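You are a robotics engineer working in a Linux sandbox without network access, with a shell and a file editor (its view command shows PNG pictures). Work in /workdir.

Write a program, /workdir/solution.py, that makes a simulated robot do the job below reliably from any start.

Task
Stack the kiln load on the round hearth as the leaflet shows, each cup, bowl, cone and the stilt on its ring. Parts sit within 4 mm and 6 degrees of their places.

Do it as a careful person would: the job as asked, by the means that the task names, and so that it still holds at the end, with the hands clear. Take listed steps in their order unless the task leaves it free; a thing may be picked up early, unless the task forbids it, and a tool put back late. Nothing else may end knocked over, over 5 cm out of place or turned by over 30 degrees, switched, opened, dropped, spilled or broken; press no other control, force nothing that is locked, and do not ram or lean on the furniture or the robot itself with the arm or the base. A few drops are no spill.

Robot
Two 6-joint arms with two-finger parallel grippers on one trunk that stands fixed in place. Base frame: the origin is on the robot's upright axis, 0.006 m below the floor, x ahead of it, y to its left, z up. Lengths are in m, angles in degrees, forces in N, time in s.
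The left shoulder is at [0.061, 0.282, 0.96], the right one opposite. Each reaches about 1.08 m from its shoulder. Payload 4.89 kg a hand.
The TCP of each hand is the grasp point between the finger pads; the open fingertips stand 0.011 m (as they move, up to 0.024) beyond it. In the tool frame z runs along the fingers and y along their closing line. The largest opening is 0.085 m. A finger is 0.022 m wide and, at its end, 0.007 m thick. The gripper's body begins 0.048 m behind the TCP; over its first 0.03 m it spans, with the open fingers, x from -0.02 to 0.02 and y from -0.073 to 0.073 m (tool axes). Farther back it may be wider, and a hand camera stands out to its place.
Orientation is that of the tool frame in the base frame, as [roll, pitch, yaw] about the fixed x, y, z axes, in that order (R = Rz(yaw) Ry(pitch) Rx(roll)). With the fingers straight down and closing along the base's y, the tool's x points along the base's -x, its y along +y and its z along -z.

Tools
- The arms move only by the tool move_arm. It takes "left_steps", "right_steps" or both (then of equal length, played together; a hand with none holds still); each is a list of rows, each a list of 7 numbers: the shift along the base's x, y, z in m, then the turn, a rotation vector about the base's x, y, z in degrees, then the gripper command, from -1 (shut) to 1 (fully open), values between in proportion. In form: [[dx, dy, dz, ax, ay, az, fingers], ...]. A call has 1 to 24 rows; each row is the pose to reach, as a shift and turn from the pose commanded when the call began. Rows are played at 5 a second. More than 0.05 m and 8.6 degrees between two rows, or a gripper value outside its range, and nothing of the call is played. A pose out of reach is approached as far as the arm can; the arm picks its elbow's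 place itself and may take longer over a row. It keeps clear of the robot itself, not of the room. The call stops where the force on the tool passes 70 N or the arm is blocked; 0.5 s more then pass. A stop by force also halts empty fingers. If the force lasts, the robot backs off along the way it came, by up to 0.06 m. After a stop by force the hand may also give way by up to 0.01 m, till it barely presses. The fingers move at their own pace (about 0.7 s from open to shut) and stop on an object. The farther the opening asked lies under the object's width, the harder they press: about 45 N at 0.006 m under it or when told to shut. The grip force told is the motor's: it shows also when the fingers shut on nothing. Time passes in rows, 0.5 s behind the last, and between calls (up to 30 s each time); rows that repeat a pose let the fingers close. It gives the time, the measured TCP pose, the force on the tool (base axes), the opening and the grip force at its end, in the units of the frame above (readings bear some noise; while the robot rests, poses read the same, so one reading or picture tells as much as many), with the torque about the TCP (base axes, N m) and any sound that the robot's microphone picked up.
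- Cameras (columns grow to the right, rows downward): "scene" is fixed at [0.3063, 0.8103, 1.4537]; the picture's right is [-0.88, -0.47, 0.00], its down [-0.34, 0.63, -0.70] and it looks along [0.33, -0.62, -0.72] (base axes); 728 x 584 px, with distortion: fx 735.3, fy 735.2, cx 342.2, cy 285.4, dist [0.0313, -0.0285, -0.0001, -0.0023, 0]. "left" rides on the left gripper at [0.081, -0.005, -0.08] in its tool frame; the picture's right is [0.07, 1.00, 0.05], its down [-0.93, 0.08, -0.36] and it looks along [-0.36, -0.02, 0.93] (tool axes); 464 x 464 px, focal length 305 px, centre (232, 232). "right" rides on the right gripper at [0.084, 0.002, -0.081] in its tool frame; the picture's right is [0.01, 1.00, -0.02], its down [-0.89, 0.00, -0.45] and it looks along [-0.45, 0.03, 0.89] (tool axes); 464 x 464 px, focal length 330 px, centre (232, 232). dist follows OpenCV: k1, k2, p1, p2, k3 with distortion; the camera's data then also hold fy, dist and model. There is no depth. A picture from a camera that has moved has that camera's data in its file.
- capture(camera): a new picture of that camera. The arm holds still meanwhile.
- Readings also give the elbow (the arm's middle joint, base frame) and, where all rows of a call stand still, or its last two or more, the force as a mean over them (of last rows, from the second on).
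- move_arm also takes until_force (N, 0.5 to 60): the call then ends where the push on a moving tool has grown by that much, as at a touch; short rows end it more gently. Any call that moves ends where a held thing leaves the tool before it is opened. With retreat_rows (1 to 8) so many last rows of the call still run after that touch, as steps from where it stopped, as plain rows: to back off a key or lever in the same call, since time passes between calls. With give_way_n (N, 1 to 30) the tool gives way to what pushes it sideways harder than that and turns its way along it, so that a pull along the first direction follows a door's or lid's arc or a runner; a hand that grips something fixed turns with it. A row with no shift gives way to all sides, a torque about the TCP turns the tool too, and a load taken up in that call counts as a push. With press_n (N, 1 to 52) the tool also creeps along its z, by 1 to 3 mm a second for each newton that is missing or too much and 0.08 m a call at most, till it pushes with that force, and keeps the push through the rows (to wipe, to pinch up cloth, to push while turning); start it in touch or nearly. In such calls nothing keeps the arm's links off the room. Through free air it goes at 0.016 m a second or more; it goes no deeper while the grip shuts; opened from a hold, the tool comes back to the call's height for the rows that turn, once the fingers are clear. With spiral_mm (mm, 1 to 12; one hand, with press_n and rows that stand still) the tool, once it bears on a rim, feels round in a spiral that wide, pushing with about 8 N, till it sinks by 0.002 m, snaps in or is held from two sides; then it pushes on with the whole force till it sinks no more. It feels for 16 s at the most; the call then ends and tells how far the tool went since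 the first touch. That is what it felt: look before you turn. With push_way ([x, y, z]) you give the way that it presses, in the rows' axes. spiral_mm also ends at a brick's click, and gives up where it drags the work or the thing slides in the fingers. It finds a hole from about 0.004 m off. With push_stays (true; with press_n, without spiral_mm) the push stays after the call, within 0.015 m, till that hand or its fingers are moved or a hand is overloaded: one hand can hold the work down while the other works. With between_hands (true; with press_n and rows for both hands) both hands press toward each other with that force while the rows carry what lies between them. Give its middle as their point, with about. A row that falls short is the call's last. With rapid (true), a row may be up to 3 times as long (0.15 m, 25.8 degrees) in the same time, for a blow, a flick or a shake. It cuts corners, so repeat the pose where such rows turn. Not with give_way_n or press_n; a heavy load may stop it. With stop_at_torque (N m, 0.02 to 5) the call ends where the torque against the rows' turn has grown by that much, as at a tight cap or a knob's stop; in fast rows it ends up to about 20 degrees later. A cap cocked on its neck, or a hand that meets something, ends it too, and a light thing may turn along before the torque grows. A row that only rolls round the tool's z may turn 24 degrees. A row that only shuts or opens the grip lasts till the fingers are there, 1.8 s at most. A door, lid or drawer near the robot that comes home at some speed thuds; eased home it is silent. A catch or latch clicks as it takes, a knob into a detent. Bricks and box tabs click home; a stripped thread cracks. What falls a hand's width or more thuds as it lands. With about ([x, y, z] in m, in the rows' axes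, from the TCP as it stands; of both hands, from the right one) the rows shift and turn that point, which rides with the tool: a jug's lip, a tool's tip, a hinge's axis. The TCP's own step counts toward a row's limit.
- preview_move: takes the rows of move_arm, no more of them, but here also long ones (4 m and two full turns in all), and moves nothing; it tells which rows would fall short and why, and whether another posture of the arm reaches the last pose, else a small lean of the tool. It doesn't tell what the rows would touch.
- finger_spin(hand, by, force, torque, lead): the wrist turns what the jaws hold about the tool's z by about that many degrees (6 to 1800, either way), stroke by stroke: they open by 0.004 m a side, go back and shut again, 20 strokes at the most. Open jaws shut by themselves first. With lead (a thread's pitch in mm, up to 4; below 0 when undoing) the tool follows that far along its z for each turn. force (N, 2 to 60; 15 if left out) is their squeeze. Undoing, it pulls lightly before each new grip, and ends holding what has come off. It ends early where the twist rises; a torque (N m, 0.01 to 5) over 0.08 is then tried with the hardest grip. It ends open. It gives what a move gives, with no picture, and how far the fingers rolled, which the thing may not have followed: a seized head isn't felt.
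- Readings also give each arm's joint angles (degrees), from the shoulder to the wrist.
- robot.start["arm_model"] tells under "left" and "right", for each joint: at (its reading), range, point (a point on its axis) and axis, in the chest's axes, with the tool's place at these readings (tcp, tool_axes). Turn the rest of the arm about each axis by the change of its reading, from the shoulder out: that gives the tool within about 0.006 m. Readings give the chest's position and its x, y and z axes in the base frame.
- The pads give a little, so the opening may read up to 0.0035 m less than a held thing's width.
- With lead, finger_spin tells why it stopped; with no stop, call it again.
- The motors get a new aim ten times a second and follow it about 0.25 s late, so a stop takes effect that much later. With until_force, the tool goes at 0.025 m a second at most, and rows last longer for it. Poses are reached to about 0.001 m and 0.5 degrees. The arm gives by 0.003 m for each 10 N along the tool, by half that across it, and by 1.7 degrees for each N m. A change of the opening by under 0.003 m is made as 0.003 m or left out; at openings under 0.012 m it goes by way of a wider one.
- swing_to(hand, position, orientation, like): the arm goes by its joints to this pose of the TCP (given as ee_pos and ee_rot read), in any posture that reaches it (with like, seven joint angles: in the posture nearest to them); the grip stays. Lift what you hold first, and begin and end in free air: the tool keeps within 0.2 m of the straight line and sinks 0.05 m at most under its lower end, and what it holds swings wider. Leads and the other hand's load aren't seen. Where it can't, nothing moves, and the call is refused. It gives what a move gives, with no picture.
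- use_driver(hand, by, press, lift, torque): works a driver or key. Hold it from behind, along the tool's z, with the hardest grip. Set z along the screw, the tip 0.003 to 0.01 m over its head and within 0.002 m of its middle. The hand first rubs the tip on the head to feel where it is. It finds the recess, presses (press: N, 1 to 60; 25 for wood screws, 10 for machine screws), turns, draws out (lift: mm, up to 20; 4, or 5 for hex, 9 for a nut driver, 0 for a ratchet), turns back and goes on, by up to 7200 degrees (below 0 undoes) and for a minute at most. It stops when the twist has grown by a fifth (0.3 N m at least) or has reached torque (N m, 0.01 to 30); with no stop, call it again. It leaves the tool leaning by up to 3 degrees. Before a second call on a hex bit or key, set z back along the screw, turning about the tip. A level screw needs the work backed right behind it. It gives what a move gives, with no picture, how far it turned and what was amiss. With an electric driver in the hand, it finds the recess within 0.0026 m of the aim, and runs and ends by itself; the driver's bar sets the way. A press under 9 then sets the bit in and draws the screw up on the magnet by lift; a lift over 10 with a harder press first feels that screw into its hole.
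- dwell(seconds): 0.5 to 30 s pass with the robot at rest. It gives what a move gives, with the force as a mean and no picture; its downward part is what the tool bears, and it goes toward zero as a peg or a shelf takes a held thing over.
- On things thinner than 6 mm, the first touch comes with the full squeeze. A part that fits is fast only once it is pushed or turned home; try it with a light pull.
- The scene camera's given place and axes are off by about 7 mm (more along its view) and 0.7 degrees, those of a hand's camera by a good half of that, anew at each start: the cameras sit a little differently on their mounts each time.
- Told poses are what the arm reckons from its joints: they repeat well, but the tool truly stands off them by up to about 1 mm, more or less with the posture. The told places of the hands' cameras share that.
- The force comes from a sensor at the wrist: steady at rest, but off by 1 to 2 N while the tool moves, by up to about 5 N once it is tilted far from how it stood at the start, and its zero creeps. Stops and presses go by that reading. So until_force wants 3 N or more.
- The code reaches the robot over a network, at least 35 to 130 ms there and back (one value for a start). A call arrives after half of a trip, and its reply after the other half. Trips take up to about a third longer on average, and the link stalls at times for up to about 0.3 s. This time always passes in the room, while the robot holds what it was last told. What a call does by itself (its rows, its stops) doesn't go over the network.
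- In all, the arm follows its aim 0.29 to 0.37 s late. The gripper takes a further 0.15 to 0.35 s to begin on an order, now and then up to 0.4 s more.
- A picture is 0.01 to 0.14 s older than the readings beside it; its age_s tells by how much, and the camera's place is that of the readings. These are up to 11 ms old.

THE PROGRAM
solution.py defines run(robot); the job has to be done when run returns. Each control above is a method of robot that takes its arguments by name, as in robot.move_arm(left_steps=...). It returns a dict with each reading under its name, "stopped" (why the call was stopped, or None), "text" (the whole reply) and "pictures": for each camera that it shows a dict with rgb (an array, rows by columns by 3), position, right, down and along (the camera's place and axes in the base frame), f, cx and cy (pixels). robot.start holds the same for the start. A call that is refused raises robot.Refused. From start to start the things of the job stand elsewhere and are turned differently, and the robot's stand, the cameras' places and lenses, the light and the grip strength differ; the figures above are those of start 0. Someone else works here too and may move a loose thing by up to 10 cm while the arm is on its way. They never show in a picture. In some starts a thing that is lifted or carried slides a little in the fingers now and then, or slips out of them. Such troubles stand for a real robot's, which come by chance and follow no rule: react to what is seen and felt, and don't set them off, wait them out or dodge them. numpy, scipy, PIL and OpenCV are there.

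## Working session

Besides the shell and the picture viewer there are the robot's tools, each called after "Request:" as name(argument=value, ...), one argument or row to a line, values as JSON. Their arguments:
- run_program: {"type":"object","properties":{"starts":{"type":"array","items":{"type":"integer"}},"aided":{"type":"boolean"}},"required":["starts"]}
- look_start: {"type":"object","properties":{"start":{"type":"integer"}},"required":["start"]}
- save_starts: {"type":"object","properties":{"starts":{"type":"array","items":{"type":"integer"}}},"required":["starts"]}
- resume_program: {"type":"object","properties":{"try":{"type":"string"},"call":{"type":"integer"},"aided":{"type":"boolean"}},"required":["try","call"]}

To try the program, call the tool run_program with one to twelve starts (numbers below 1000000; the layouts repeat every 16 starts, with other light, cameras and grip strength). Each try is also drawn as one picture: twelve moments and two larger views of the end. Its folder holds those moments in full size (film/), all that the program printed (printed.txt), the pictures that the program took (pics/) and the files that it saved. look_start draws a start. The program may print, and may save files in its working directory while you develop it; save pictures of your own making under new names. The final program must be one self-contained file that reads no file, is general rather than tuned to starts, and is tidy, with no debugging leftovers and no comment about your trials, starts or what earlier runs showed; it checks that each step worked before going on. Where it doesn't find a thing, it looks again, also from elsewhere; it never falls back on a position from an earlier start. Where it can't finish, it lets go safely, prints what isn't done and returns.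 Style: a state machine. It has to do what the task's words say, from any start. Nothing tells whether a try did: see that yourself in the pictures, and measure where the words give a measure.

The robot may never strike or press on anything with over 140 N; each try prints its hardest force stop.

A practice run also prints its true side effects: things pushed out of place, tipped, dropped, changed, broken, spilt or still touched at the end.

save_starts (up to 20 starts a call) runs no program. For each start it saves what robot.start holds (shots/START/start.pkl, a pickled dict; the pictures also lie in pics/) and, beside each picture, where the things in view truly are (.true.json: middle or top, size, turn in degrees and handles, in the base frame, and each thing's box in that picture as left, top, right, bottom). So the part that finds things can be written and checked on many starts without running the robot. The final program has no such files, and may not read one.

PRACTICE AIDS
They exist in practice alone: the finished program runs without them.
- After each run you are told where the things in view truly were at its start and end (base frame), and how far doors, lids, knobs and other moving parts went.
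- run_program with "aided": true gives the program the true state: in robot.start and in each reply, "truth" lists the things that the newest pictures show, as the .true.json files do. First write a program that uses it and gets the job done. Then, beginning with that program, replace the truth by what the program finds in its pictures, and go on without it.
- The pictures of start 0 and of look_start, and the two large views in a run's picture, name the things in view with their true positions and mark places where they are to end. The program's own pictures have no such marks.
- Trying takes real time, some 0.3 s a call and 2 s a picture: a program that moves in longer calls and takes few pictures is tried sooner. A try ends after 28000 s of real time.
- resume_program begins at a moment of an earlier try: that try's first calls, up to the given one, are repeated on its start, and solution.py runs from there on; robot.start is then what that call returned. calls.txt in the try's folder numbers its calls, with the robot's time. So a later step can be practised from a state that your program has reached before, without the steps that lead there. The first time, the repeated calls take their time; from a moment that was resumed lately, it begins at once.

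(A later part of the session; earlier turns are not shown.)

```bash
cd /workdir && for s in 2 8 3 5 7 11 9; do python3 dev/summ.py 011_start$s | cut -c1-330 | head -22; done; python3 dev/summ.py 011_start10 | cut -c1-330 | head -30; du -sh runs/011_start10; df -h /workdir | tail -1
```

```text
== /workdir/runs/011_start2 30 rows
 170.0 cone L25 c1.1 r app.01 !LOST cone [666.9,-237.9,740.4]
 185.4 !SEARCH co !FOUND cone [650.4,-290.7,740.4] t0
 238.0 cup L35 c0.1 r app1 hand0.71 [3.1,3.1,1.4] [ 3.7 -3.7 -0. ] !SLID [4.4,0.0,1.4] [-0.   5.2  0. ] low1.8 che1 OK 1.0mm 0.0deg
 309.5 cup L25 c0.1 l app.97 !stopped in row 8 (left hand): the held thing left the tool; the commanded pose is now the measured one
 338.9 !RECOVER c
 340.3 !SEARCH cu !FOUND cup [800.3,302.1,740.9] t88
 400.5 cup L27 c0.1 !tilt88 l PARK app.94 hand0.90 [0.8,0.4,-1.8] [ 0.5 -0.9 -0. ] low0.2 che.97 !LOST cup [702.0,323.7,740.9]
 439.9 !SEARCH cu !FOUND cup [702.8,323.6,740.9] t90
 446.6 cup L25 c1.2 !tilt90 l PARK app.93 hand0.97 [0.3,-1.0,-0.6] [-1.6 -0.4 -0. ] low1.5 che.97
== /workdir/runs/011_start8 57 rows
 616.8 bowl L25 c0.1 r con:bowl.64 app.88 !stopped in row 5 (right hand): the held thing left the tool; the commanded pose is now the measured one
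 633.2 !RECOVER b
 635.0 !SEARCH bo !FOUND bowl [699.9,77.5,736.7] t72
 647.1 bowl L37 c3.6 !tilt72 l PARK app.74 hand0.88 [3.9,-1.0,-1.1] [-0.1 -0.2 -0. ] !SLID [-2.7,0.0,3.2] [-0.  -0.2 -0. ] low-0.1 che.83
1018.2 stilt L25 c1.3 r app.89 !stopped in row 8 (right hand): the held thing left the tool; the commanded pose is now the measured one
1048.6 !RECOVER s
1050.2 !SEARCH st !FOUND stilt [826.1,17.5,730.0] t177
1062.7 stilt L26 c1.9 !tilt177 l PARK app.95 hand0.00 [0.3,0.6,-1.0] [-2.5 1.4 -0. ] !SLID [-5.3,-0.0,5.1] [ 0.  2. -0.]
1106.5 !RECOVER s hand0.96 [-3.9,-0.3,1.4] [ 0.1 -1.2 0.1] !SLID [2.8,-0.0,-3.1] [ 0.  -1.3  0. ] low-0.4 che.89 !LOST stilt [828.8,16.8,730.0]
1130.6 !SEARCH st !FOUND stilt [824.2,16.3,730.0] t179
1137.6 stilt L26 c3.1 !tilt179 l PARK app.99 hand0.00 [0.0,0.0,0.0] [0. 0. 0.] !SLID [-4.2,0.0,8.4] [ 0.  10.8 -0. ] !low-6.9 che.88 !LOST stilt [738.8,-30.5,730.1]
1189.5 !SEARCH st !FOUND stilt [740.1,-25.6,730.7] t90
1195.4 stilt L25 c1.2 !tilt90 l PARK con:pot.77 app.79 hand0.69 [-1.8,-3.1,3.2] [-6.6 3.8 -0. ] !SLID [1.3,-0.0,-4.6] [ 0.  -7.6  0. ] !left hand out of reach, approached as far as the arm can: row 2 (row 2: the arm would meet the robot's body !left hand out of reach, approached as far as the arm can: row 1 (row 1: the arm would
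1232.3 !RECOVER s !left hand out of reach, approached as far as the arm can: row 1 (row 1: the arm would meet the robot's body !left hand out of reach, approached as far as the arm can: row 1 (row 1: the arm would meet the robot's body
1234.3 !RECOVER s !left hand out of reach, approached as far as the arm can: row 1 (row 1: the arm would meet the robot's body !left hand out of reach, approached as far as the arm can: row 1 (row 1: the arm would meet the robot's body
1236.3 !RECOVER s !left hand out of reach, approached as far as the arm can: row 1 (row 1: the arm would meet the robot's body !left hand out of reach, approached as far as the arm can: row 1 (row 1: the arm would meet the robot's body
1238.3 !RECOVER s !left hand out of reach, approached as far as the arm can: row 1 (row 1: the arm would meet the robot's body !left hand out of reach, approached as far as the arm can: row 1 (row 1: the arm would meet the robot's body
1240.2 !RECOVER s !left hand out of reach, approached as far as the arm can: row 1 (row 1: the arm would meet the robot's body !left hand out of reach, approached as far as the arm can: row 1 (row 1: the arm would meet the robot's body
1242.2 !RECOVER s !left hand out of reach, approached as far as the arm can: row 1 (row 1: the arm would meet the robot's body !left hand out of reach, approached as far as the arm can: row 1 (row 1: the arm would meet the robot's body
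1244.1 !RECOVER s !left hand out of reach, approached as far as the arm can: row 1 (row 1: the arm would meet the robot's body !left hand out of reach, approached as far as the arm can: row 1 (row 1: the arm would meet the robot's body
1246.1 !RECOVER s !left hand out of reach, approached as far as the arm can: row 1 (row 1: the arm would meet the robot's body !left hand out of reach, approached as far as the arm can: row 1 (row 1: the arm would meet the robot's body
== /workdir/runs/011_start3 26 rows
 459.2 shelf L56 c5.0 i.92 i.61 i.61 i.70 !LOST cup [826.8,-212.9,756.0] i.92 i.85 i.84
 476.4 !SEARCH sh !FOUND cup [826.5,-213.2,756.0] t0 OK 0.6mm 0.0deg
 489.6 shelf L56 c5.1 i.95 i.69 i.59 i.68 !LOST cup [826.5,-213.2,756.0] i.89 i.85 i.83
 505.8 !SEARCH sh !FOUND cup [826.8,-213.0,756.0] t0 OK 0.8mm 0.0deg
 519.1 shelf L56 c5.1 i.90 i.64 i.65 i.70 !LOST cup [826.8,-213.0,756.0] i.90 i.85 i.82
 538.1 !SEARCH sh !FOUND cup [826.3,-213.1,756.0] t0 OK 0.4mm 0.0deg
 639.6 cone L15 c1.1 r app.97 hand0.71 [1.0,-0.3,3.8] [ 1.1 3.9 -0. ] !SLID [2.0,-0.0,-3.4] [ 0. -4. -0.] !low3.4 che.92 OK 1.3mm 0.3deg
== /workdir/runs/011_start5 25 rows
 221.3 cup L15 c0.2 l app1 hand0.44 [-0.2,0.3,0.4] [0.7 0.7 0. ] !SLID [1.0,-0.0,-4.6] [ 0.  -5.4 -0. ] !low5.7 che.99 !NO 3.6mm 0.0deg
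 716.9 short prop L35 c1.2 l app.93 hand0.88 [0.3,0.4,-0.2] [ 0.3 -0.2 -0. ] low-1.0 che- !LOST short prop [912.7,249.0,829.8]
 754.4 !SEARCH sh !FOUND short prop [912.7,249.2,829.8] t0 OK 0.2mm 0.0deg
 917.7 stilt L25 c1.3 l app.95 !heard: thud !stopped in row 11 (left hand): the held thing left the tool; the commanded pose is now the measured one
 952.8 !RECOVER s
 954.3 !SEARCH st !FOUND stilt [786.8,142.5,698.3] t0
 979.7 stilt L25 c1.4 l app.94 hand0.87 [-0.2,-0.2,-5.4] [-1. 1.1 -0. ] !SLID [-2.6,-0.0,4.8] [-0.  -1.5  0. ] !low-4.3 che.81 OK 0.4mm 0.6deg
== /workdir/runs/011_start7 20 rows
== /workdir/runs/011_start11 33 rows
 102.5 world [939.3,-111.2,779.0] yaw 16.5 [118.9,103.1,748.1] missing {'stilt': 1} !
 102.5 !SEARCH !FOUND stilt [808.4,392.9,777.0] t100
 142.7 pot L0 c0.8 l PARK app.78 hand0.67 [0.8,2.9,-2.6] [ 2. -0.5 -0. ] !SLID [-3.0,0.0,2.6] [-0. -2.  0.] low-1.9 che.87
 204.4 stilt L35 c2.4 !tilt100 l PARK con:stilt.25 !LOST stilt [808.4,392.9,777.0]
 207.9 !SEARCH st !FOUND stilt [839.1,451.6,771.9] t80
 217.6 stilt L15 c1.4 !tilt80 l PARK con:stilt.34 !LOST stilt [839.1,451.6,771.9]
 249.6 !SEARCH st !FOUND stilt [857.1,411.4,776.2] t85
 515.6 tall prop L25 c0.1 l con:stilt.43 !LOST stilt [857.1,411.4,776.2]
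 531.5 !SEARCH ta !FOUND stilt [627.9,12.9,781.5] t73
 929.2 bowl L25 c0.1 r con:stilt.66
 932.9 bowl L25 c0.1 r con:stilt.66
 935.6 bowl L25 c0.0 r con:stilt.67
1172.6 !SEARCH con:stilt.40 !LOST stilt [643.0,20.6,781.5] !FOUND stilt [610.6,25.1,786.4] t96
1194.1 stilt L31 c1.4 !tilt96 r PARK con:stilt.44 !LOST stilt [610.6,25.1,786.4]
1222.3 !SEARCH st !FOUND stilt [594.5,-137.7,767.9] t85
1240.4 stilt L20 c1.0 !tilt85 r PARK con:stilt.27 !LOST stilt [594.5,-137.7,767.9] !FOUND stilt [897.8,-271.1,756.1] t0
== /workdir/runs/011_start9 10 rows
 387.8 !SEARCH
 414.9 !SEARCH
== /workdir/runs/011_start10 627 rows
 435.6 bowl L15 c0.1 r PARK app.87 hand0.72 [0.7,2.5,0.4] [ 5.2 -1.4 -0. ] !SLID [2.6,0.0,0.3] [0.  5.4 0. ] low1.6 che.89
 468.3 shelf L62 c5.9 i.73 i.58 !LOST cup [949.3,-36.2,697.8] i.62 !LOST cup [879.6,8.9,697.8] i.61 !LOST cup [874.1,-72.9,697.8] i.76 i.87 i.73
 478.0 !SEARCH sh !FOUND cup [948.7,-36.4,697.8] t0 !FOUND cup [879.8,8.6,697.8] t0 !FOUND cup [874.4,-73.2,697.8] t0 con:bowl.66 OK 0.5mm 0.0deg OK 1.2mm 0.0deg OK 0.4mm 0.0deg
 526.3 shelf L62 c5.8 i.83 i.60 !LOST cup [948.5,-36.4,697.8] i.60 !LOST cup [879.5,8.7,697.8] i.58 i.76 i.84 i.72
 539.5 !SEARCH sh !FOUND cup [879.8,8.4,697.8] t0 !FOUND cup [948.7,-36.4,697.8] t0 con:cup.66 con:cup.64 OK 0.3mm 0.0deg OK 1.1mm 0.0deg
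 571.7 shelf L62 c5.8 i.72 i.61 !LOST cup [948.5,-36.0,697.8] i.64 !LOST cup [879.4,8.9,697.8] i.52 !LOST cup [874.1,-73.0,697.8] i.77 i.87 i.76
 577.3 !SEARCH sh !FOUND cup [879.6,8.8,697.8] t0 !FOUND cup [948.6,-36.3,697.8] t0 !FOUND cup [874.2,-73.1,697.8] t0 OK 0.6mm 0.0deg OK 1.3mm 0.0deg OK 0.5mm 0.0deg
 624.7 shelf L62 c5.8 i.85 i.61 !LOST cup [948.5,-36.4,697.8] i.59 !LOST cup [879.6,8.6,697.8] i.57 !LOST cup [874.1,-73.3,697.8] i.81 i.85 i.74
 637.8 !SEARCH sh !FOUND cup [948.7,-36.3,697.8] t0 !FOUND cup [879.5,8.8,697.8] t0 !FOUND cup [873.9,-73.2,697.8] t0 con:bowl.66 OK 0.6mm 0.0deg OK 1.1mm 0.0deg OK 0.4mm 0.0deg
 685.9 shelf L62 c5.8 i.74 i.59 !LOST cup [948.3,-36.3,697.8] i.63 !LOST cup [879.5,8.8,697.8] i.61 !LOST cup [874.1,-73.0,697.8] i.78 i.86 i.78
 699.0 !SEARCH sh !FOUND cup [948.6,-36.4,697.8] t0 !FOUND cup [879.5,8.6,697.8] t0 !FOUND cup [874.1,-73.3,697.8] t0 con:cup.61 OK 0.7mm 0.0deg OK 1.3mm 0.0deg OK 0.5mm 0.0deg
 747.2 shelf L62 c5.8 i.83 i.59 !LOST cup [948.4,-36.5,697.8] i.62 i.56 i.76 i.82 i.73
 760.1 !SEARCH sh !FOUND cup [948.9,-36.5,697.8] t0 OK 0.6mm 0.0deg
 772.6 shelf L62 c5.8 i.86 i.61 !LOST cup [948.9,-36.5,697.8] i.65 i.55 i.72 i.84 i.73
 789.5 !SEARCH sh !FOUND cup [948.6,-36.3,697.8] t0 OK 0.4mm 0.0deg
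 810.3 shelf L62 c5.8 i.82 i.60 !LOST cup [948.6,-36.3,697.8] i.65 !LOST cup [879.5,8.6,697.8] i.56 !LOST cup [874.0,-73.2,697.8] i.76 i.84 i.73
 817.5 !SEARCH sh !FOUND cup [948.7,-36.3,697.8] t0 !FOUND cup [879.6,8.8,697.8] t0 !FOUND cup [874.1,-73.1,697.8] t0 OK 0.5mm 0.0deg OK 1.2mm 0.0deg OK 0.3mm 0.0deg
 880.7 shelf L62 c5.8 i.85 i.59 !LOST cup [948.5,-36.4,697.8] i.57 i.54 !LOST cup [874.1,-73.0,697.8] i.77 i.86 i.75
 893.9 !SEARCH sh !FOUND cup [948.8,-36.3,697.8] t0 !FOUND cup [874.3,-73.1,697.8] t0 OK 0.5mm 0.0deg OK 0.5mm 0.0deg
 916.1 shelf L62 c5.8 i.80 i.59 !LOST cup [948.5,-36.4,697.8] i.62 i.57 !LOST cup [874.1,-73.2,697.8] i.76 i.85 i.73
 928.9 !SEARCH sh !FOUND cup [948.7,-36.4,697.8] t0 !FOUND cup [874.3,-73.1,697.8] t0 OK 0.6mm 0.0deg OK 0.5mm 0.0deg
 951.2 shelf L62 c5.8 i.81 i.63 !LOST cup [948.4,-36.4,697.8] i.62 !LOST cup [879.6,8.8,697.8] i.56 !LOST cup [874.1,-73.2,697.8] i.75 i.83 i.74
 963.9 !SEARCH sh !FOUND cup [948.9,-36.3,697.8] t0 !FOUND cup [879.8,8.9,697.8] t0 !FOUND cup [874.3,-73.0,697.8] t0 OK 0.4mm 0.0deg OK 1.0mm 0.0deg OK 0.4mm 0.0deg
1010.0 shelf L62 c5.8 i.87 i.64 !LOST cup [948.5,-36.2,697.8] i.62 !LOST cup [879.6,8.9,697.8] i.61 !LOST cup [874.1,-73.0,697.8] i.79 i.82 i.74
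1022.9 !SEARCH sh !FOUND cup [949.0,-36.2,697.8] t0 !FOUND cup [880.0,8.8,697.8] t0 !FOUND cup [874.4,-73.1,697.8] t0 OK 0.3mm 0.0deg OK 1.1mm 0.0deg OK 0.3mm 0.0deg
1070.1 shelf L62 c5.8 i.85 i.63 !LOST cup [948.7,-36.2,697.8] i.63 !LOST cup [879.7,8.8,697.8] i.53 !LOST cup [874.2,-73.0,697.8] i.74 i.85 i.75
1083.2 !SEARCH sh !FOUND cup [948.9,-36.3,697.8] t0 !FOUND cup [874.4,-73.2,697.8] t0 !FOUND cup [879.7,8.5,697.8] t0 OK 0.5mm 0.0deg OK 1.2mm 0.0deg OK 0.4mm 0.0deg
1130.6 shelf L62 c5.8 i.85 i.60 !LOST cup [948.6,-36.4,697.8] i.59 !LOST cup [879.6,8.7,697.8] i.55 i.79 i.83 i.73
1144.1 !SEARCH sh !FOUND cup [879.6,8.6,697.8] t0 !FOUND cup [948.7,-36.4,697.8] t0 OK 0.4mm 0.0deg OK 1.1mm 0.0deg
1.7G	runs/011_start10
/dev/vda        252G  5.5G   76G   7% /
```

```bash
cd /workdir && cat dev/p3_shape.py
```

```text
# --------------------------------------------------------------------------
# The kit. Proportions are in kit units of about a millimetre; how long a unit
# is across and upwards is measured at run time.
# --------------------------------------------------------------------------

RING_CIRCLE, RING_RADIUS, MIDDLE_RING_RADIUS = 52.0, 25.9, 14.55
PIN_CIRCLE, HOLE_RADIUS, PIN_RADIUS, PIN_LENGTH, PEG_LENGTH = 66.0, 6.7, 5.6, 19.8, 10.0
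DISC_RADIUS = {"hearth": 94.4, "shelf": 85.0}
HEARTH_HEIGHT, SHELF_THICKNESS = 30.0, 9.8


def polygon(radius, z, sides=32, x=0.0, y=0.0, first=0.0):
    angles = np.radians(first) + np.arange(sides) * 2 * np.pi / sides
    return np.column_stack([x + radius * np.cos(angles), y + radius * np.sin(angles),
                            np.full(sides, float(z))])


def revolved(profile, **options):
    return np.array([polygon(max(radius, 0.01), z, **options) for radius, z in profile])


class Shape:
    """A mesh of stacked polygons, which tells the edges that show from a viewpoint."""

    def __init__(self, lofts):
        starts, ends, normals, triangles = [], [], [], []
        for rings in lofts:
            ahead = np.roll(rings, -1, axis=1)
            faces = unit(np.cross(ahead[:-1] - rings[1:], ahead[1:] - rings[:-1]))
            starts += [rings[1:-1], rings[:-1]]
            ends += [ahead[1:-1], rings[1:]]
            normals += [np.stack([faces[:-1], faces[1:]], axis=2),
                        np.stack([np.roll(faces, 1, axis=1), faces], axis=2)]
            triangles += [np.stack([rings[:-1], ahead[:-1], ahead[1:]], axis=2),
                          np.stack([rings[:-1], ahead[1:], rings[1:]], axis=2)]
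        self.starts = np.vstack([a.reshape(-1, 3) for a in starts])
        self.spans = np.vstack([a.reshape(-1, 3) for a in ends]) - self.starts
        self.sides = np.vstack([a.reshape(-1, 2, 3) for a in normals])
        self.sharp = (self.sides[:, 0] * self.sides[:, 1]).sum(axis=1) < 0.5
        self.triangles = np.vstack([a.reshape(-1, 3, 3) for a in triangles])

    def hidden(self, eye, points):
        corners = self.triangles - eye
        corners = corners[np.linalg.det(corners) < -1e-10]
        shares = np.einsum("pk,tkc->ptc", points - eye, np.linalg.inv(corners), optimize=True)
        return ((shares.min(axis=2) > 0) & (shares.sum(axis=2) > 1 + 0.004 / norm(eye))).any(axis=1)

    def contour(self, eye, count=120):
        """Evenly spread points on the visible outlines and creases, with their tangents."""
        facing = np.einsum("esk,ek->es", self.sides, eye - self.starts) > 0
        shown = (facing[:, 0] != facing[:, 1]) | (self.sharp & facing.all(axis=1))
        starts, spans = self.starts[shown], self.spans[shown]
        lengths = np.linalg.norm(np.cross(spans, unit(eye - starts)), axis=1)
        marks = np.cumsum(lengths)
        wanted = (np.arange(count) + 0.5) / count * marks[-1]
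        edge = np.searchsorted(marks, wanted)
        points = starts[edge] + spans[edge] * ((marks[edge] - wanted) / lengths[edge])[:, None]
        visible = ~self.hidden(eye, points)
        return points[visible], unit(spans[edge])[visible]


class Kind:
    """A sort of small part. Its frame lies in the middle of its foot, z along its axis.

    colour: the colour map in which it shows, and points that show it from any side.
    fallen: the colour map in which it shows when it has fallen, and the tilts it may rest at.
    bulk:   (radius, top) of cylinders that enclose it.
    grip:   (width, height, distance from the axis) of where the pads take it.
    period: degrees after which it looks the same, 0 if it is round.
    sure:   the quality of fit from which it counts as found; rounded rims give faint edges.
    """

    def __init__(self, name, scale, lofts, colour, fallen, bulk, grip, period=0, sure=0.72):
        self.name, self.period, self.sure = name, period, sure
        self.shape = Shape([rings * scale for rings in lofts])
        self.colour, self.probes = colour[0], np.vstack(colour[1:]) * scale
        self.fallen_colour, *self.tilts = fallen
        self.bulk = np.array(bulk) * scale[1:]
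        self.corners = np.vstack([polygon(radius, z, 12) for radius, z in [(self.bulk[0, 0], 0), *self.bulk]])
        self.radius, self.height = self.bulk.max(axis=0)
        self.skin = np.vstack([np.unique(self.shape.starts, axis=0), 0 * UP, self.height * UP])
        self.width, self.grip_height, self.grip_offset = np.array(grip) * scale[[0, 2, 0]]
        self.middle = UP * self.height / 2

    def contour(self, eye):
        points, tangents = self.shape.contour(eye)
        return points, tangents, np.zeros(len(points), bool)


class Disc:
    """The hearth or a shelf. Its frame lies in the middle of its top, x towards a peg or hole."""

    period, sure = 120, 0.65
    middle = np.zeros(3)

    def __init__(self, name, scale):
        self.name = name
        self.radius = DISC_RADIUS[name] * scale[0]
        self.height = (SHELF_THICKNESS if name == "shelf" else HEARTH_HEIGHT) * scale[2]
        self.width = self.height
        self.bulk = [(self.radius, 0.0)]
        self.corners = self.skin = np.vstack([polygon(self.radius, 0), polygon(self.radius, -self.height)])
        circles = [(0, 0, DISC_RADIUS[name], 48, False), (0, 0, MIDDLE_RING_RADIUS, 20, True)]
        circles += [(RING_CIRCLE, angle, RING_RADIUS, 36, True) for angle in (60, 180, 300)]
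        if name == "shelf":
            circles += [(PIN_CIRCLE, angle, HOLE_RADIUS, 8, False) for angle in (0, 120, 240)]
        self.points = scale * np.vstack([distance * heading(angle) + polygon(radius, 0, count)
                                         for distance, angle, radius, count, _ in circles])
        self.outward = np.vstack([polygon(1, 0, circle[3]) for circle in circles])
        self.lines = np.concatenate([np.full(*circle[3:]) for circle in circles])

    def contour(self, eye):
        shown = np.ones(len(self.points), bool)
        shown[:48] = ((eye - self.points) * self.outward).sum(axis=1)[:48] < 0
        return self.points[shown], np.cross(UP, self.outward[shown]), self.lines[shown]


def build_kit(across, upwards):
    """Models of all parts, for the given lengths of a kit unit."""
    scale = np.array([across, across, upwards])

    def prop(name, top):
        body = top - PIN_LENGTH
        profile = [(0, 0), (12.4, 0), (12.4, body), (PIN_RADIUS, body), (PIN_RADIUS, top - 3.7),
                   (3.9, top), (0, top)]
        return Kind(name, scale, [revolved(profile)],
                    colour=("tan", polygon(7, body - 3, 5), polygon(3, 20, 3)), fallen=("tan lump", 90),
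                    bulk=[(12.2, body), (PIN_RADIUS, top)], grip=(24.0, body - 16, 0))

    cup = [(0, 0), (15.4, 0), (18.7, 8), (20.4, 22), (20.7, 40), (20.4, 54.4), (19.4, 55.4),
           (16.9, 54.6), (16.9, 22), (15.4, 8), (12, 4.5), (0, 4)]
    bowl = [(0, 0), (15.7, 0), (21.1, 8), (23.8, 17), (24.5, 25), (24.8, 32.8), (23.8, 33.8),
            (21.3, 32.7), (21, 17), (15.7, 6), (11, 4), (0, 4)]
    pot = [(0, 0), (24.5, 0), (27.1, 6), (27.4, 16), (25.6, 25), (20.2, 33), (18.3, 38), (18.3, 42.8),
           (15, 42.6), (23, 25), (23, 8), (19, 4.5), (0, 4)]
    cone = [revolved([(0, 0), (11.1, 0), (11.1, 11.8), (9.6, 13.3), (0, 13.3)]),
            np.array([polygon(radius, z, 3, x, first=60)
                      for radius, z, x in ((8.3, 13.3, 0), (2.7, 43.3, 3.7), (0.01, 43.3, 3.7))])]
    leg = np.array([[7.8, -4.7, 0], [24.3, -4.7, 0], [24.3, 4.7, 0], [7.8, 4.7, 0], [4.6, 8, 0]])
    star = np.vstack([leg @ turn(UP * angle).T for angle in (0, 120, 240)])
    stilt_top = [np.array([star * size + z * UP for size, z in ((1e-3, 9.9), (1, 9.9), (1, 10), (1e-3, 10))])]

    kinds = [
        Disc("hearth", scale), Disc("shelf", scale), prop("tall prop", 87.8), prop("short prop", 74.1),
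        Kind("cup", scale, [revolved(cup)], colour=("blue", polygon(16, 50, 8)), fallen=("blue", 89, 180),
             bulk=[(20.6, 55.5)], grip=(40.5, 41, 0), sure=0.64),
        Kind("bowl", scale, [revolved(bowl)], colour=("green rim", polygon(23, 33.5, 12)),
             fallen=("green lump", 72, 86, 180), bulk=[(24.7, 33.7)], grip=(48.6, 26, 0), sure=0.64),
        Kind("pot", scale, [revolved(pot)], colour=("red", polygon(22, 20, 8)), fallen=("red", 90, 108, 180),
             bulk=[(27.3, 28), (21, 43.6)], grip=(54, 19, 0), sure=0.64),
        Kind("cone", scale, cone, colour=("pink", polygon(1.5, 20, 3), polygon(1, 27, 2)),
             fallen=("pink", 94, 108), bulk=[(11.1, 13.3), (7.5, 43.4)], grip=(22, 8, 0), period=360),
        Kind("stilt", scale, stilt_top, colour=("white", polygon(8, 10, 12)), fallen=("white", 90, 180),
             bulk=[(24.7, 15.6)], grip=(9.2, 5, 20), period=120),
    ]
    return {kind.name: kind for kind in kinds}


# --------------------------------------------------------------------------
# Fitting models to pictures
# --------------------------------------------------------------------------

Sighting = namedtuple("Sighting", "kind pose quality")
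Match = namedtuple("Match", "points pixels normals offsets weights")
FAIR_FIT, GOOD_FIT = 0.45, 0.55


def freedoms(shifts=(), turns=()):
    """Ways in which a fit may move a model: about 3 mm along, or 6 degrees about, each axis."""
    return np.array([[*(0.003 * axis), 0, 0, 0] for axis in shifts]
                    + [[0, 0, 0, *(6.0 * axis)] for axis in turns])


def sliding(kind, pose, height_free=False):
    return freedoms(np.eye(3)[:2 + height_free], [UP] if kind.period or is_fallen(pose) else [])


def outline(kind, pose, view):
    points, tangents, lines = kind.contour((view.eye - pose.p) @ pose.R)
    return placed(points, pose), tangents @ pose.R.T, lines


def in_sight(kind, pose, view, share=0.8):
    return view.shows(view.project(placed(kind.corners, pose))).mean() > share


def pixel_size(pose, views):
    return min(norm(view.eye - pose.p) / view.focal for view in views)


def match(kind, pose, view, reach):
    """Pair the model's contour with the edges within `reach` pixels of it."""
    points, tangents, lines = outline(kind, pose, view)
    pixels, normals = view.normals(points, tangents)
    offsets, strengths = view.edges_near(pixels, normals, reach)
    weights = ramp(strengths, 5, 16)
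    if lines.any():
        offsets[lines], strengths = view.edges_near(pixels[lines], normals[lines], reach, lines=True)
        weights[lines] = ramp(strengths, 1, 6)
    shown = view.shows(pixels)
    return Match(*(values[shown] for values in (points, pixels, normals, offsets, weights)))


def fit(kind, pose, views, moves, reaches=(3.5, 2.5, 2)):
    """Refine a pose on the edges. The quality is the share of the contour that is borne out."""
    quality = 0.0
    blur = max(1.0, 0.0007 / pixel_size(pose, views))
    for reach in blur * np.array(reaches):
        pivot = placed(kind.middle, pose)
        matches = [match(kind, pose, view, reach) for view in views]
        if sum(len(m.points) for m in matches) < 20:
            return Sighting(kind, pose, 0.0)
        slopes = []
        for view, m in zip(views, matches):
            motion = moves[:, None, :3] + np.cross(np.radians(moves[:, None, 3:]), m.points - pivot)
            change = (view.project(m.points + 0.01 * motion) - m.pixels) / 0.01
            slopes.append((change * m.normals).sum(axis=2).T)
        slopes = np.vstack(slopes)
        offsets = np.concatenate([m.offsets for m in matches])
        weights = np.concatenate([m.weights for m in matches])
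        step = np.zeros(len(moves))
        for spread in (reach / 2, reach / 3, 0.6 * blur, 0.5 * blur):
            weighted = slopes.T * weights / (1 + ((offsets - slopes @ step) / spread) ** 2)
            step = np.linalg.solve(weighted @ slopes + np.eye(len(moves)), weighted @ offsets)
        shift, spin = (step @ moves)[:3], turn((step @ moves)[3:])
        pose = Pose(pivot + shift + spin @ (pose.p - pivot), spin @ pose.R)
        quality = float(np.mean(weights * ramp(np.abs(offsets - slopes @ step) / blur, 1.5, 0.8)))
    return Sighting(kind, pose, quality)


def lattice(radius, step, axes=np.eye(3)[:2]):
    """Shifts on a square grid within a circle."""
    ticks = np.arange(-int(radius / step), int(radius / step) + 1) * step
    grid = np.stack(np.meshgrid(ticks, ticks), axis=-1).reshape(-1, 2)
    return grid[np.linalg.norm(grid, axis=1) <= radius + 1e-9] @ axes


def best_poses(kind, poses, shifts, views, count=1):
    """Of all poses under all shifts, those whose contours lie best on the pictures' edges."""
    ranked = []
    for pose in poses:
        score = np.zeros(len(shifts))
        for view in views:
            points, tangents, lines = outline(kind, pose, view)
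            nx, ny = view.normals(points, tangents)[1].T
            pixels = view.project(points + shifts[:, None])
            field = sample(view.edge_field, pixels)
            support = field[..., 0] * (nx * nx - ny * ny) + field[..., 1] * 2 * nx * ny
            if lines.any():
                support[:, lines] = sample(view.colour("line"), pixels[:, lines]) / 255
            score += (support * view.shows(pixels)).mean(axis=1)
        for _ in range(max(1, count // len(poses))):
            best = shifts[score.argmax()]
            ranked.append((score.max(), shifted(pose, best)))
            score[np.linalg.norm(shifts - best, axis=1) < 0.003] = -1
    return [pose for _, pose in sorted(ranked, key=lambda entry: -entry[0])[:count]]


def best_fit(kind, poses, views, moves):
    return max((fit(kind, pose, views, moves) for pose in poses), key=lambda seen: seen.quality)


def locate(kind, pose, views, radius, any_yaw=False, height_free=False):
    """Find a thing that stands within a radius of a pose."""
    yaws = np.linspace(0, kind.period, 24, endpoint=False) if any_yaw and kind.period else [0]
    poses = [Pose(pose.p, turn(UP * yaw) @ pose.R) for yaw in yaws]
    poses = best_poses(kind, poses, lattice(radius, 2 * pixel_size(pose, views)), views, count=3)
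    return best_fit(kind, [*poses, pose], views, sliding(kind, pose, height_free))


def resting(kind, axes, point):
    """The pose with these axes that rests on a point, with its middle above it."""
    pose = Pose(point - axes @ kind.middle, axes)
    return shifted(pose, UP * (point[2] - placed(kind.skin, pose)[:, 2].min()))


def locate_fallen(kind, point, views):
    """Find a fallen part near a point of a surface; it counts for a bit less than a standing one."""
    rolls = range(0, kind.period or 1, 60)
    poses = [resting(kind, toppled(yaw, tilt, roll), point) for tilt, roll in product(kind.tilts, rolls)
             for yaw in range(0, 360 if tilt < 180 else kind.period or 1, 10)]
    found = []
    for pose in best_poses(kind, poses, lattice(0.025, 0.0025), views, count=6):
        seen = fit(kind, pose, views, sliding(kind, pose), (5, 3.5))
        turns = np.eye(3) if kind.period else [UP, seen.pose.R[:, 1]]
        seen = fit(kind, seen.pose, views, freedoms(np.eye(3), turns), (4, 3, 2.5, 2))
        settled = resting(kind, seen.pose.R, np.append(placed(kind.middle, seen.pose)[:2], point[2]))
        if (seen.pose.p - settled.p)[2] < 0.004:
            seen = fit(kind, settled, views, sliding(kind, pose))
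        found.append(seen._replace(quality=0.94 * seen.quality))
    return max(found, key=lambda seen: seen.quality)


def colour_scores(kind, feet, views, fallen=False):
    """How well a part at each of these places would account for the colours seen there."""
    colour, probes, reach = kind.colour, kind.probes, kind.radius
    if fallen:
        colour, reach = kind.fallen_colour, max(kind.radius, kind.height / 2)
        probes = polygon(0.2 * kind.radius, min(kind.radius, kind.height), 4)
    halo = polygon(reach + 0.009, probes[:, 2].mean(), 6)
    total, seen = np.zeros(len(feet)), np.zeros(len(feet))
    for view in views:
        near = view.shows(view.project(feet + probes.mean(axis=0)))
        pixels = view.project(feet[near, None] + np.vstack([probes, halo]))
        values = sample(cv2.dilate(view.colour(colour), square(3)), pixels) / 255
        shown = view.shows(pixels[:, :len(probes)]).all(axis=1)
        total[near] += shown * (values[:, :len(probes)].mean(axis=1) - 0.6 * values[:, len(probes):].mean(axis=1))
        seen[near] += shown
    return total / np.maximum(seen, 1)


def peaks(places, scores, least, spacing, most):
    found = []
    scores = scores.copy()
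    while len(scores) and len(found) < most and scores.max() > least:
        crest = (apart(places, places[scores.argmax()]) < spacing / 2) & (scores > scores.max() - 0.1)
        found.append(np.array([*places[crest, :2].mean(axis=0), places[scores.argmax(), 2]]))
        scores[apart(places, found[-1]) < spacing] = 0
    return found


def nearest_views(kind, pose, views, count=3):
    showing = [view for view in views if in_sight(kind, pose, view)]
    return sorted(showing, key=lambda view: norm(view.eye - pose.p))[:count]


def detect_standing(kind, feet, views):
    """Fits of a kind at those of the places where its colour shows."""
    found = []
    for foot in peaks(feet, colour_scores(kind, feet, views), 0.4, 0.02, 14):
        chosen = nearest_views(kind, upright(foot), views)
        if chosen:
            found.append(locate(kind, upright(foot), chosen, 0.009, any_yaw=True))
    return found


def round_patches(view):
    """The large, bright, round patches in a picture taken from above: pixel and roundness."""
    level, cell, half = view.eye[2] - 0.5, 0.003, 130
    middle = view.on_level(view.centre, level)
    ticks = np.arange(-half, half + 1) * cell
    ground = middle + np.stack([*np.meshgrid(ticks, ticks), np.zeros((len(ticks),) * 2)], axis=-1)
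    red = cv2.GaussianBlur(np.log(sample(view.rgb[..., 0], view.project(ground)) + 20), (0, 0), 1)
    dx, dy = (cv2.Sobel(red, cv2.CV_32F, *order) for order in ((1, 0), (0, 1)))
    size = np.sqrt(dx * dx + dy * dy + 0.25)
    best = np.zeros_like(red)
    for radius in range(19, 52):
        x, y = np.meshgrid(*[np.arange(-radius - 1, radius + 2.0)] * 2)
        ring = ramp(np.abs(np.hypot(x, y) - radius), 1, 0)
        ring /= -ring.sum() * radius
        best = np.maximum(best, cv2.filter2D(dx / size, -1, x * ring, borderType=cv2.BORDER_CONSTANT)
                          + cv2.filter2D(dy / size, -1, y * ring, borderType=cv2.BORDER_CONSTANT))
    ground, best = ground.reshape(-1, 3), best.ravel()
    return [(view.project(p), best[apart(ground, p) < 0.01].max())
            for p in peaks(ground, best, 0.55, 0.08, 5)]


def find_disc_row(views):
    """Rough middles of the right shelf, the hearth and the left shelf, or None."""
    patches = [(view, *patch) for view in views for patch in round_patches(view)]
    if len(patches) < 4:
        return None
    roundness = np.array([patch[2] for patch in patches])

    def spots(z):
        return np.array([view.on_level(pixel, z) for view, pixel, _ in patches])

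    def agreement(z):
        return ramp(apart(spots(z)[:, None], spots(z)), 0.04, 0).sum() - len(patches)

    level = max(np.arange(0.55, 1.0, 0.004), key=agreement)
    if agreement(level) < 1:
        return None
    discs = sorted(peaks(spots(level), roundness, 0, 0.1, 8), key=lambda p: p[1])
    rows = [row for row in combinations(discs, 3)
            if all(0.16 < apart(row[1], end) < 0.42 for end in row[::2])
            and angle_between(row[1] - row[0], row[2] - row[1]) < 50]
    return max(rows, default=None,
               key=lambda row: sum(roundness[apart(spots(level), p) < 0.06].max() for p in row))


def adjust(discs, across, sightings):
    """Fit the discs' poses, the kit's size and the cameras' seats to all pictures at once.

    sightings: (view, index of the disc, its model points in kit units, Match).
    """
    cameras = list(dict.fromkeys(view.camera for view, *_ in sightings))
    seat_spread = np.tile([0.005] * 3 + [0.4] * 3, len(cameras))

    def unpack(x):
        for camera, trim in zip(cameras, x[13:].reshape(-1, 6)):
            camera.seat = Pose(trim[:3].copy(), turn(trim[3:]))
        return [upright(row[:3], row[3]) for row in x[:12].reshape(3, 4)], x[12]

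    def misfit(x):
        poses, size = unpack(x)
        errors = [m.weights * (((view.project(placed(points * size, poses[i])) - m.pixels)
                                * m.normals).sum(axis=1) - m.offsets)
                  for view, i, points, m in sightings]
        return np.concatenate([*errors, x[13:] / seat_spread])

    first = np.concatenate([*([*disc.p, yaw_of(disc)] for disc in discs), [across], 0 * seat_spread])
    sizes = np.concatenate([np.tile([0.001] * 3 + [1], 3), [1e-5], seat_spread / 4])
    return unpack(least_squares(misfit, first, x_scale=sizes, loss="soft_l1", f_scale=0.4, max_nfev=25).x)


def calibrate(row, views):
    """From rough middles: the three discs' poses and the length of a kit unit across."""
    names = ("shelf", "hearth", "shelf")

    def sight(across, i, view, radius):
        disc = Disc(names[i], np.full(3, across))
        return locate(disc, upright(row[i]), [view], radius, any_yaw=True, height_free=True)

    pairs = [(i, view) for i, view in product(range(3), views)
             if view.shows(view.project(row[i] + polygon(0.07, 0, 8))).mean() > 0.8]
    if {i for i, _ in pairs} != {0, 1, 2}:
        return None
    closest = min(pairs, key=lambda pair: apart(pair[1].eye, row[pair[0]]) + (pair[0] == 1))
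    trials = [(sight(across, *closest, 0.016), across) for across in np.arange(0.82e-3, 1.32e-3, 0.05e-3)]
    seen, across = max(trials, key=lambda trial: trial[0].quality)
    across *= (closest[1].eye - row[closest[0]])[2] / (closest[1].eye - seen.pose.p)[2]
    discs, sightings = [None] * 3, []
    for i, view in pairs:
        seen = sight(across, i, view, 0.02)
        yaw = yaw_of(discs[i] or seen.pose)
        yaw += wrap(yaw_of(seen.pose) - yaw, Disc.period)
        seen = fit(seen.kind, upright(seen.pose.p, yaw), [view], sliding(seen.kind, seen.pose, True))
        if seen.quality > GOOD_FIT:
            m = match(seen.kind, seen.pose, view, 2)
            sightings.append((view, i, placed(m.points, inverse(seen.pose)) / across, m))
            discs[i] = seen.pose
    counts = Counter(view.camera for view in {view for view, *_ in sightings})
    if any(disc is None for disc in discs) or len(counts) < 2 or min(counts.values()) < 5:
        return None
    return adjust(discs, across, sightings)
```

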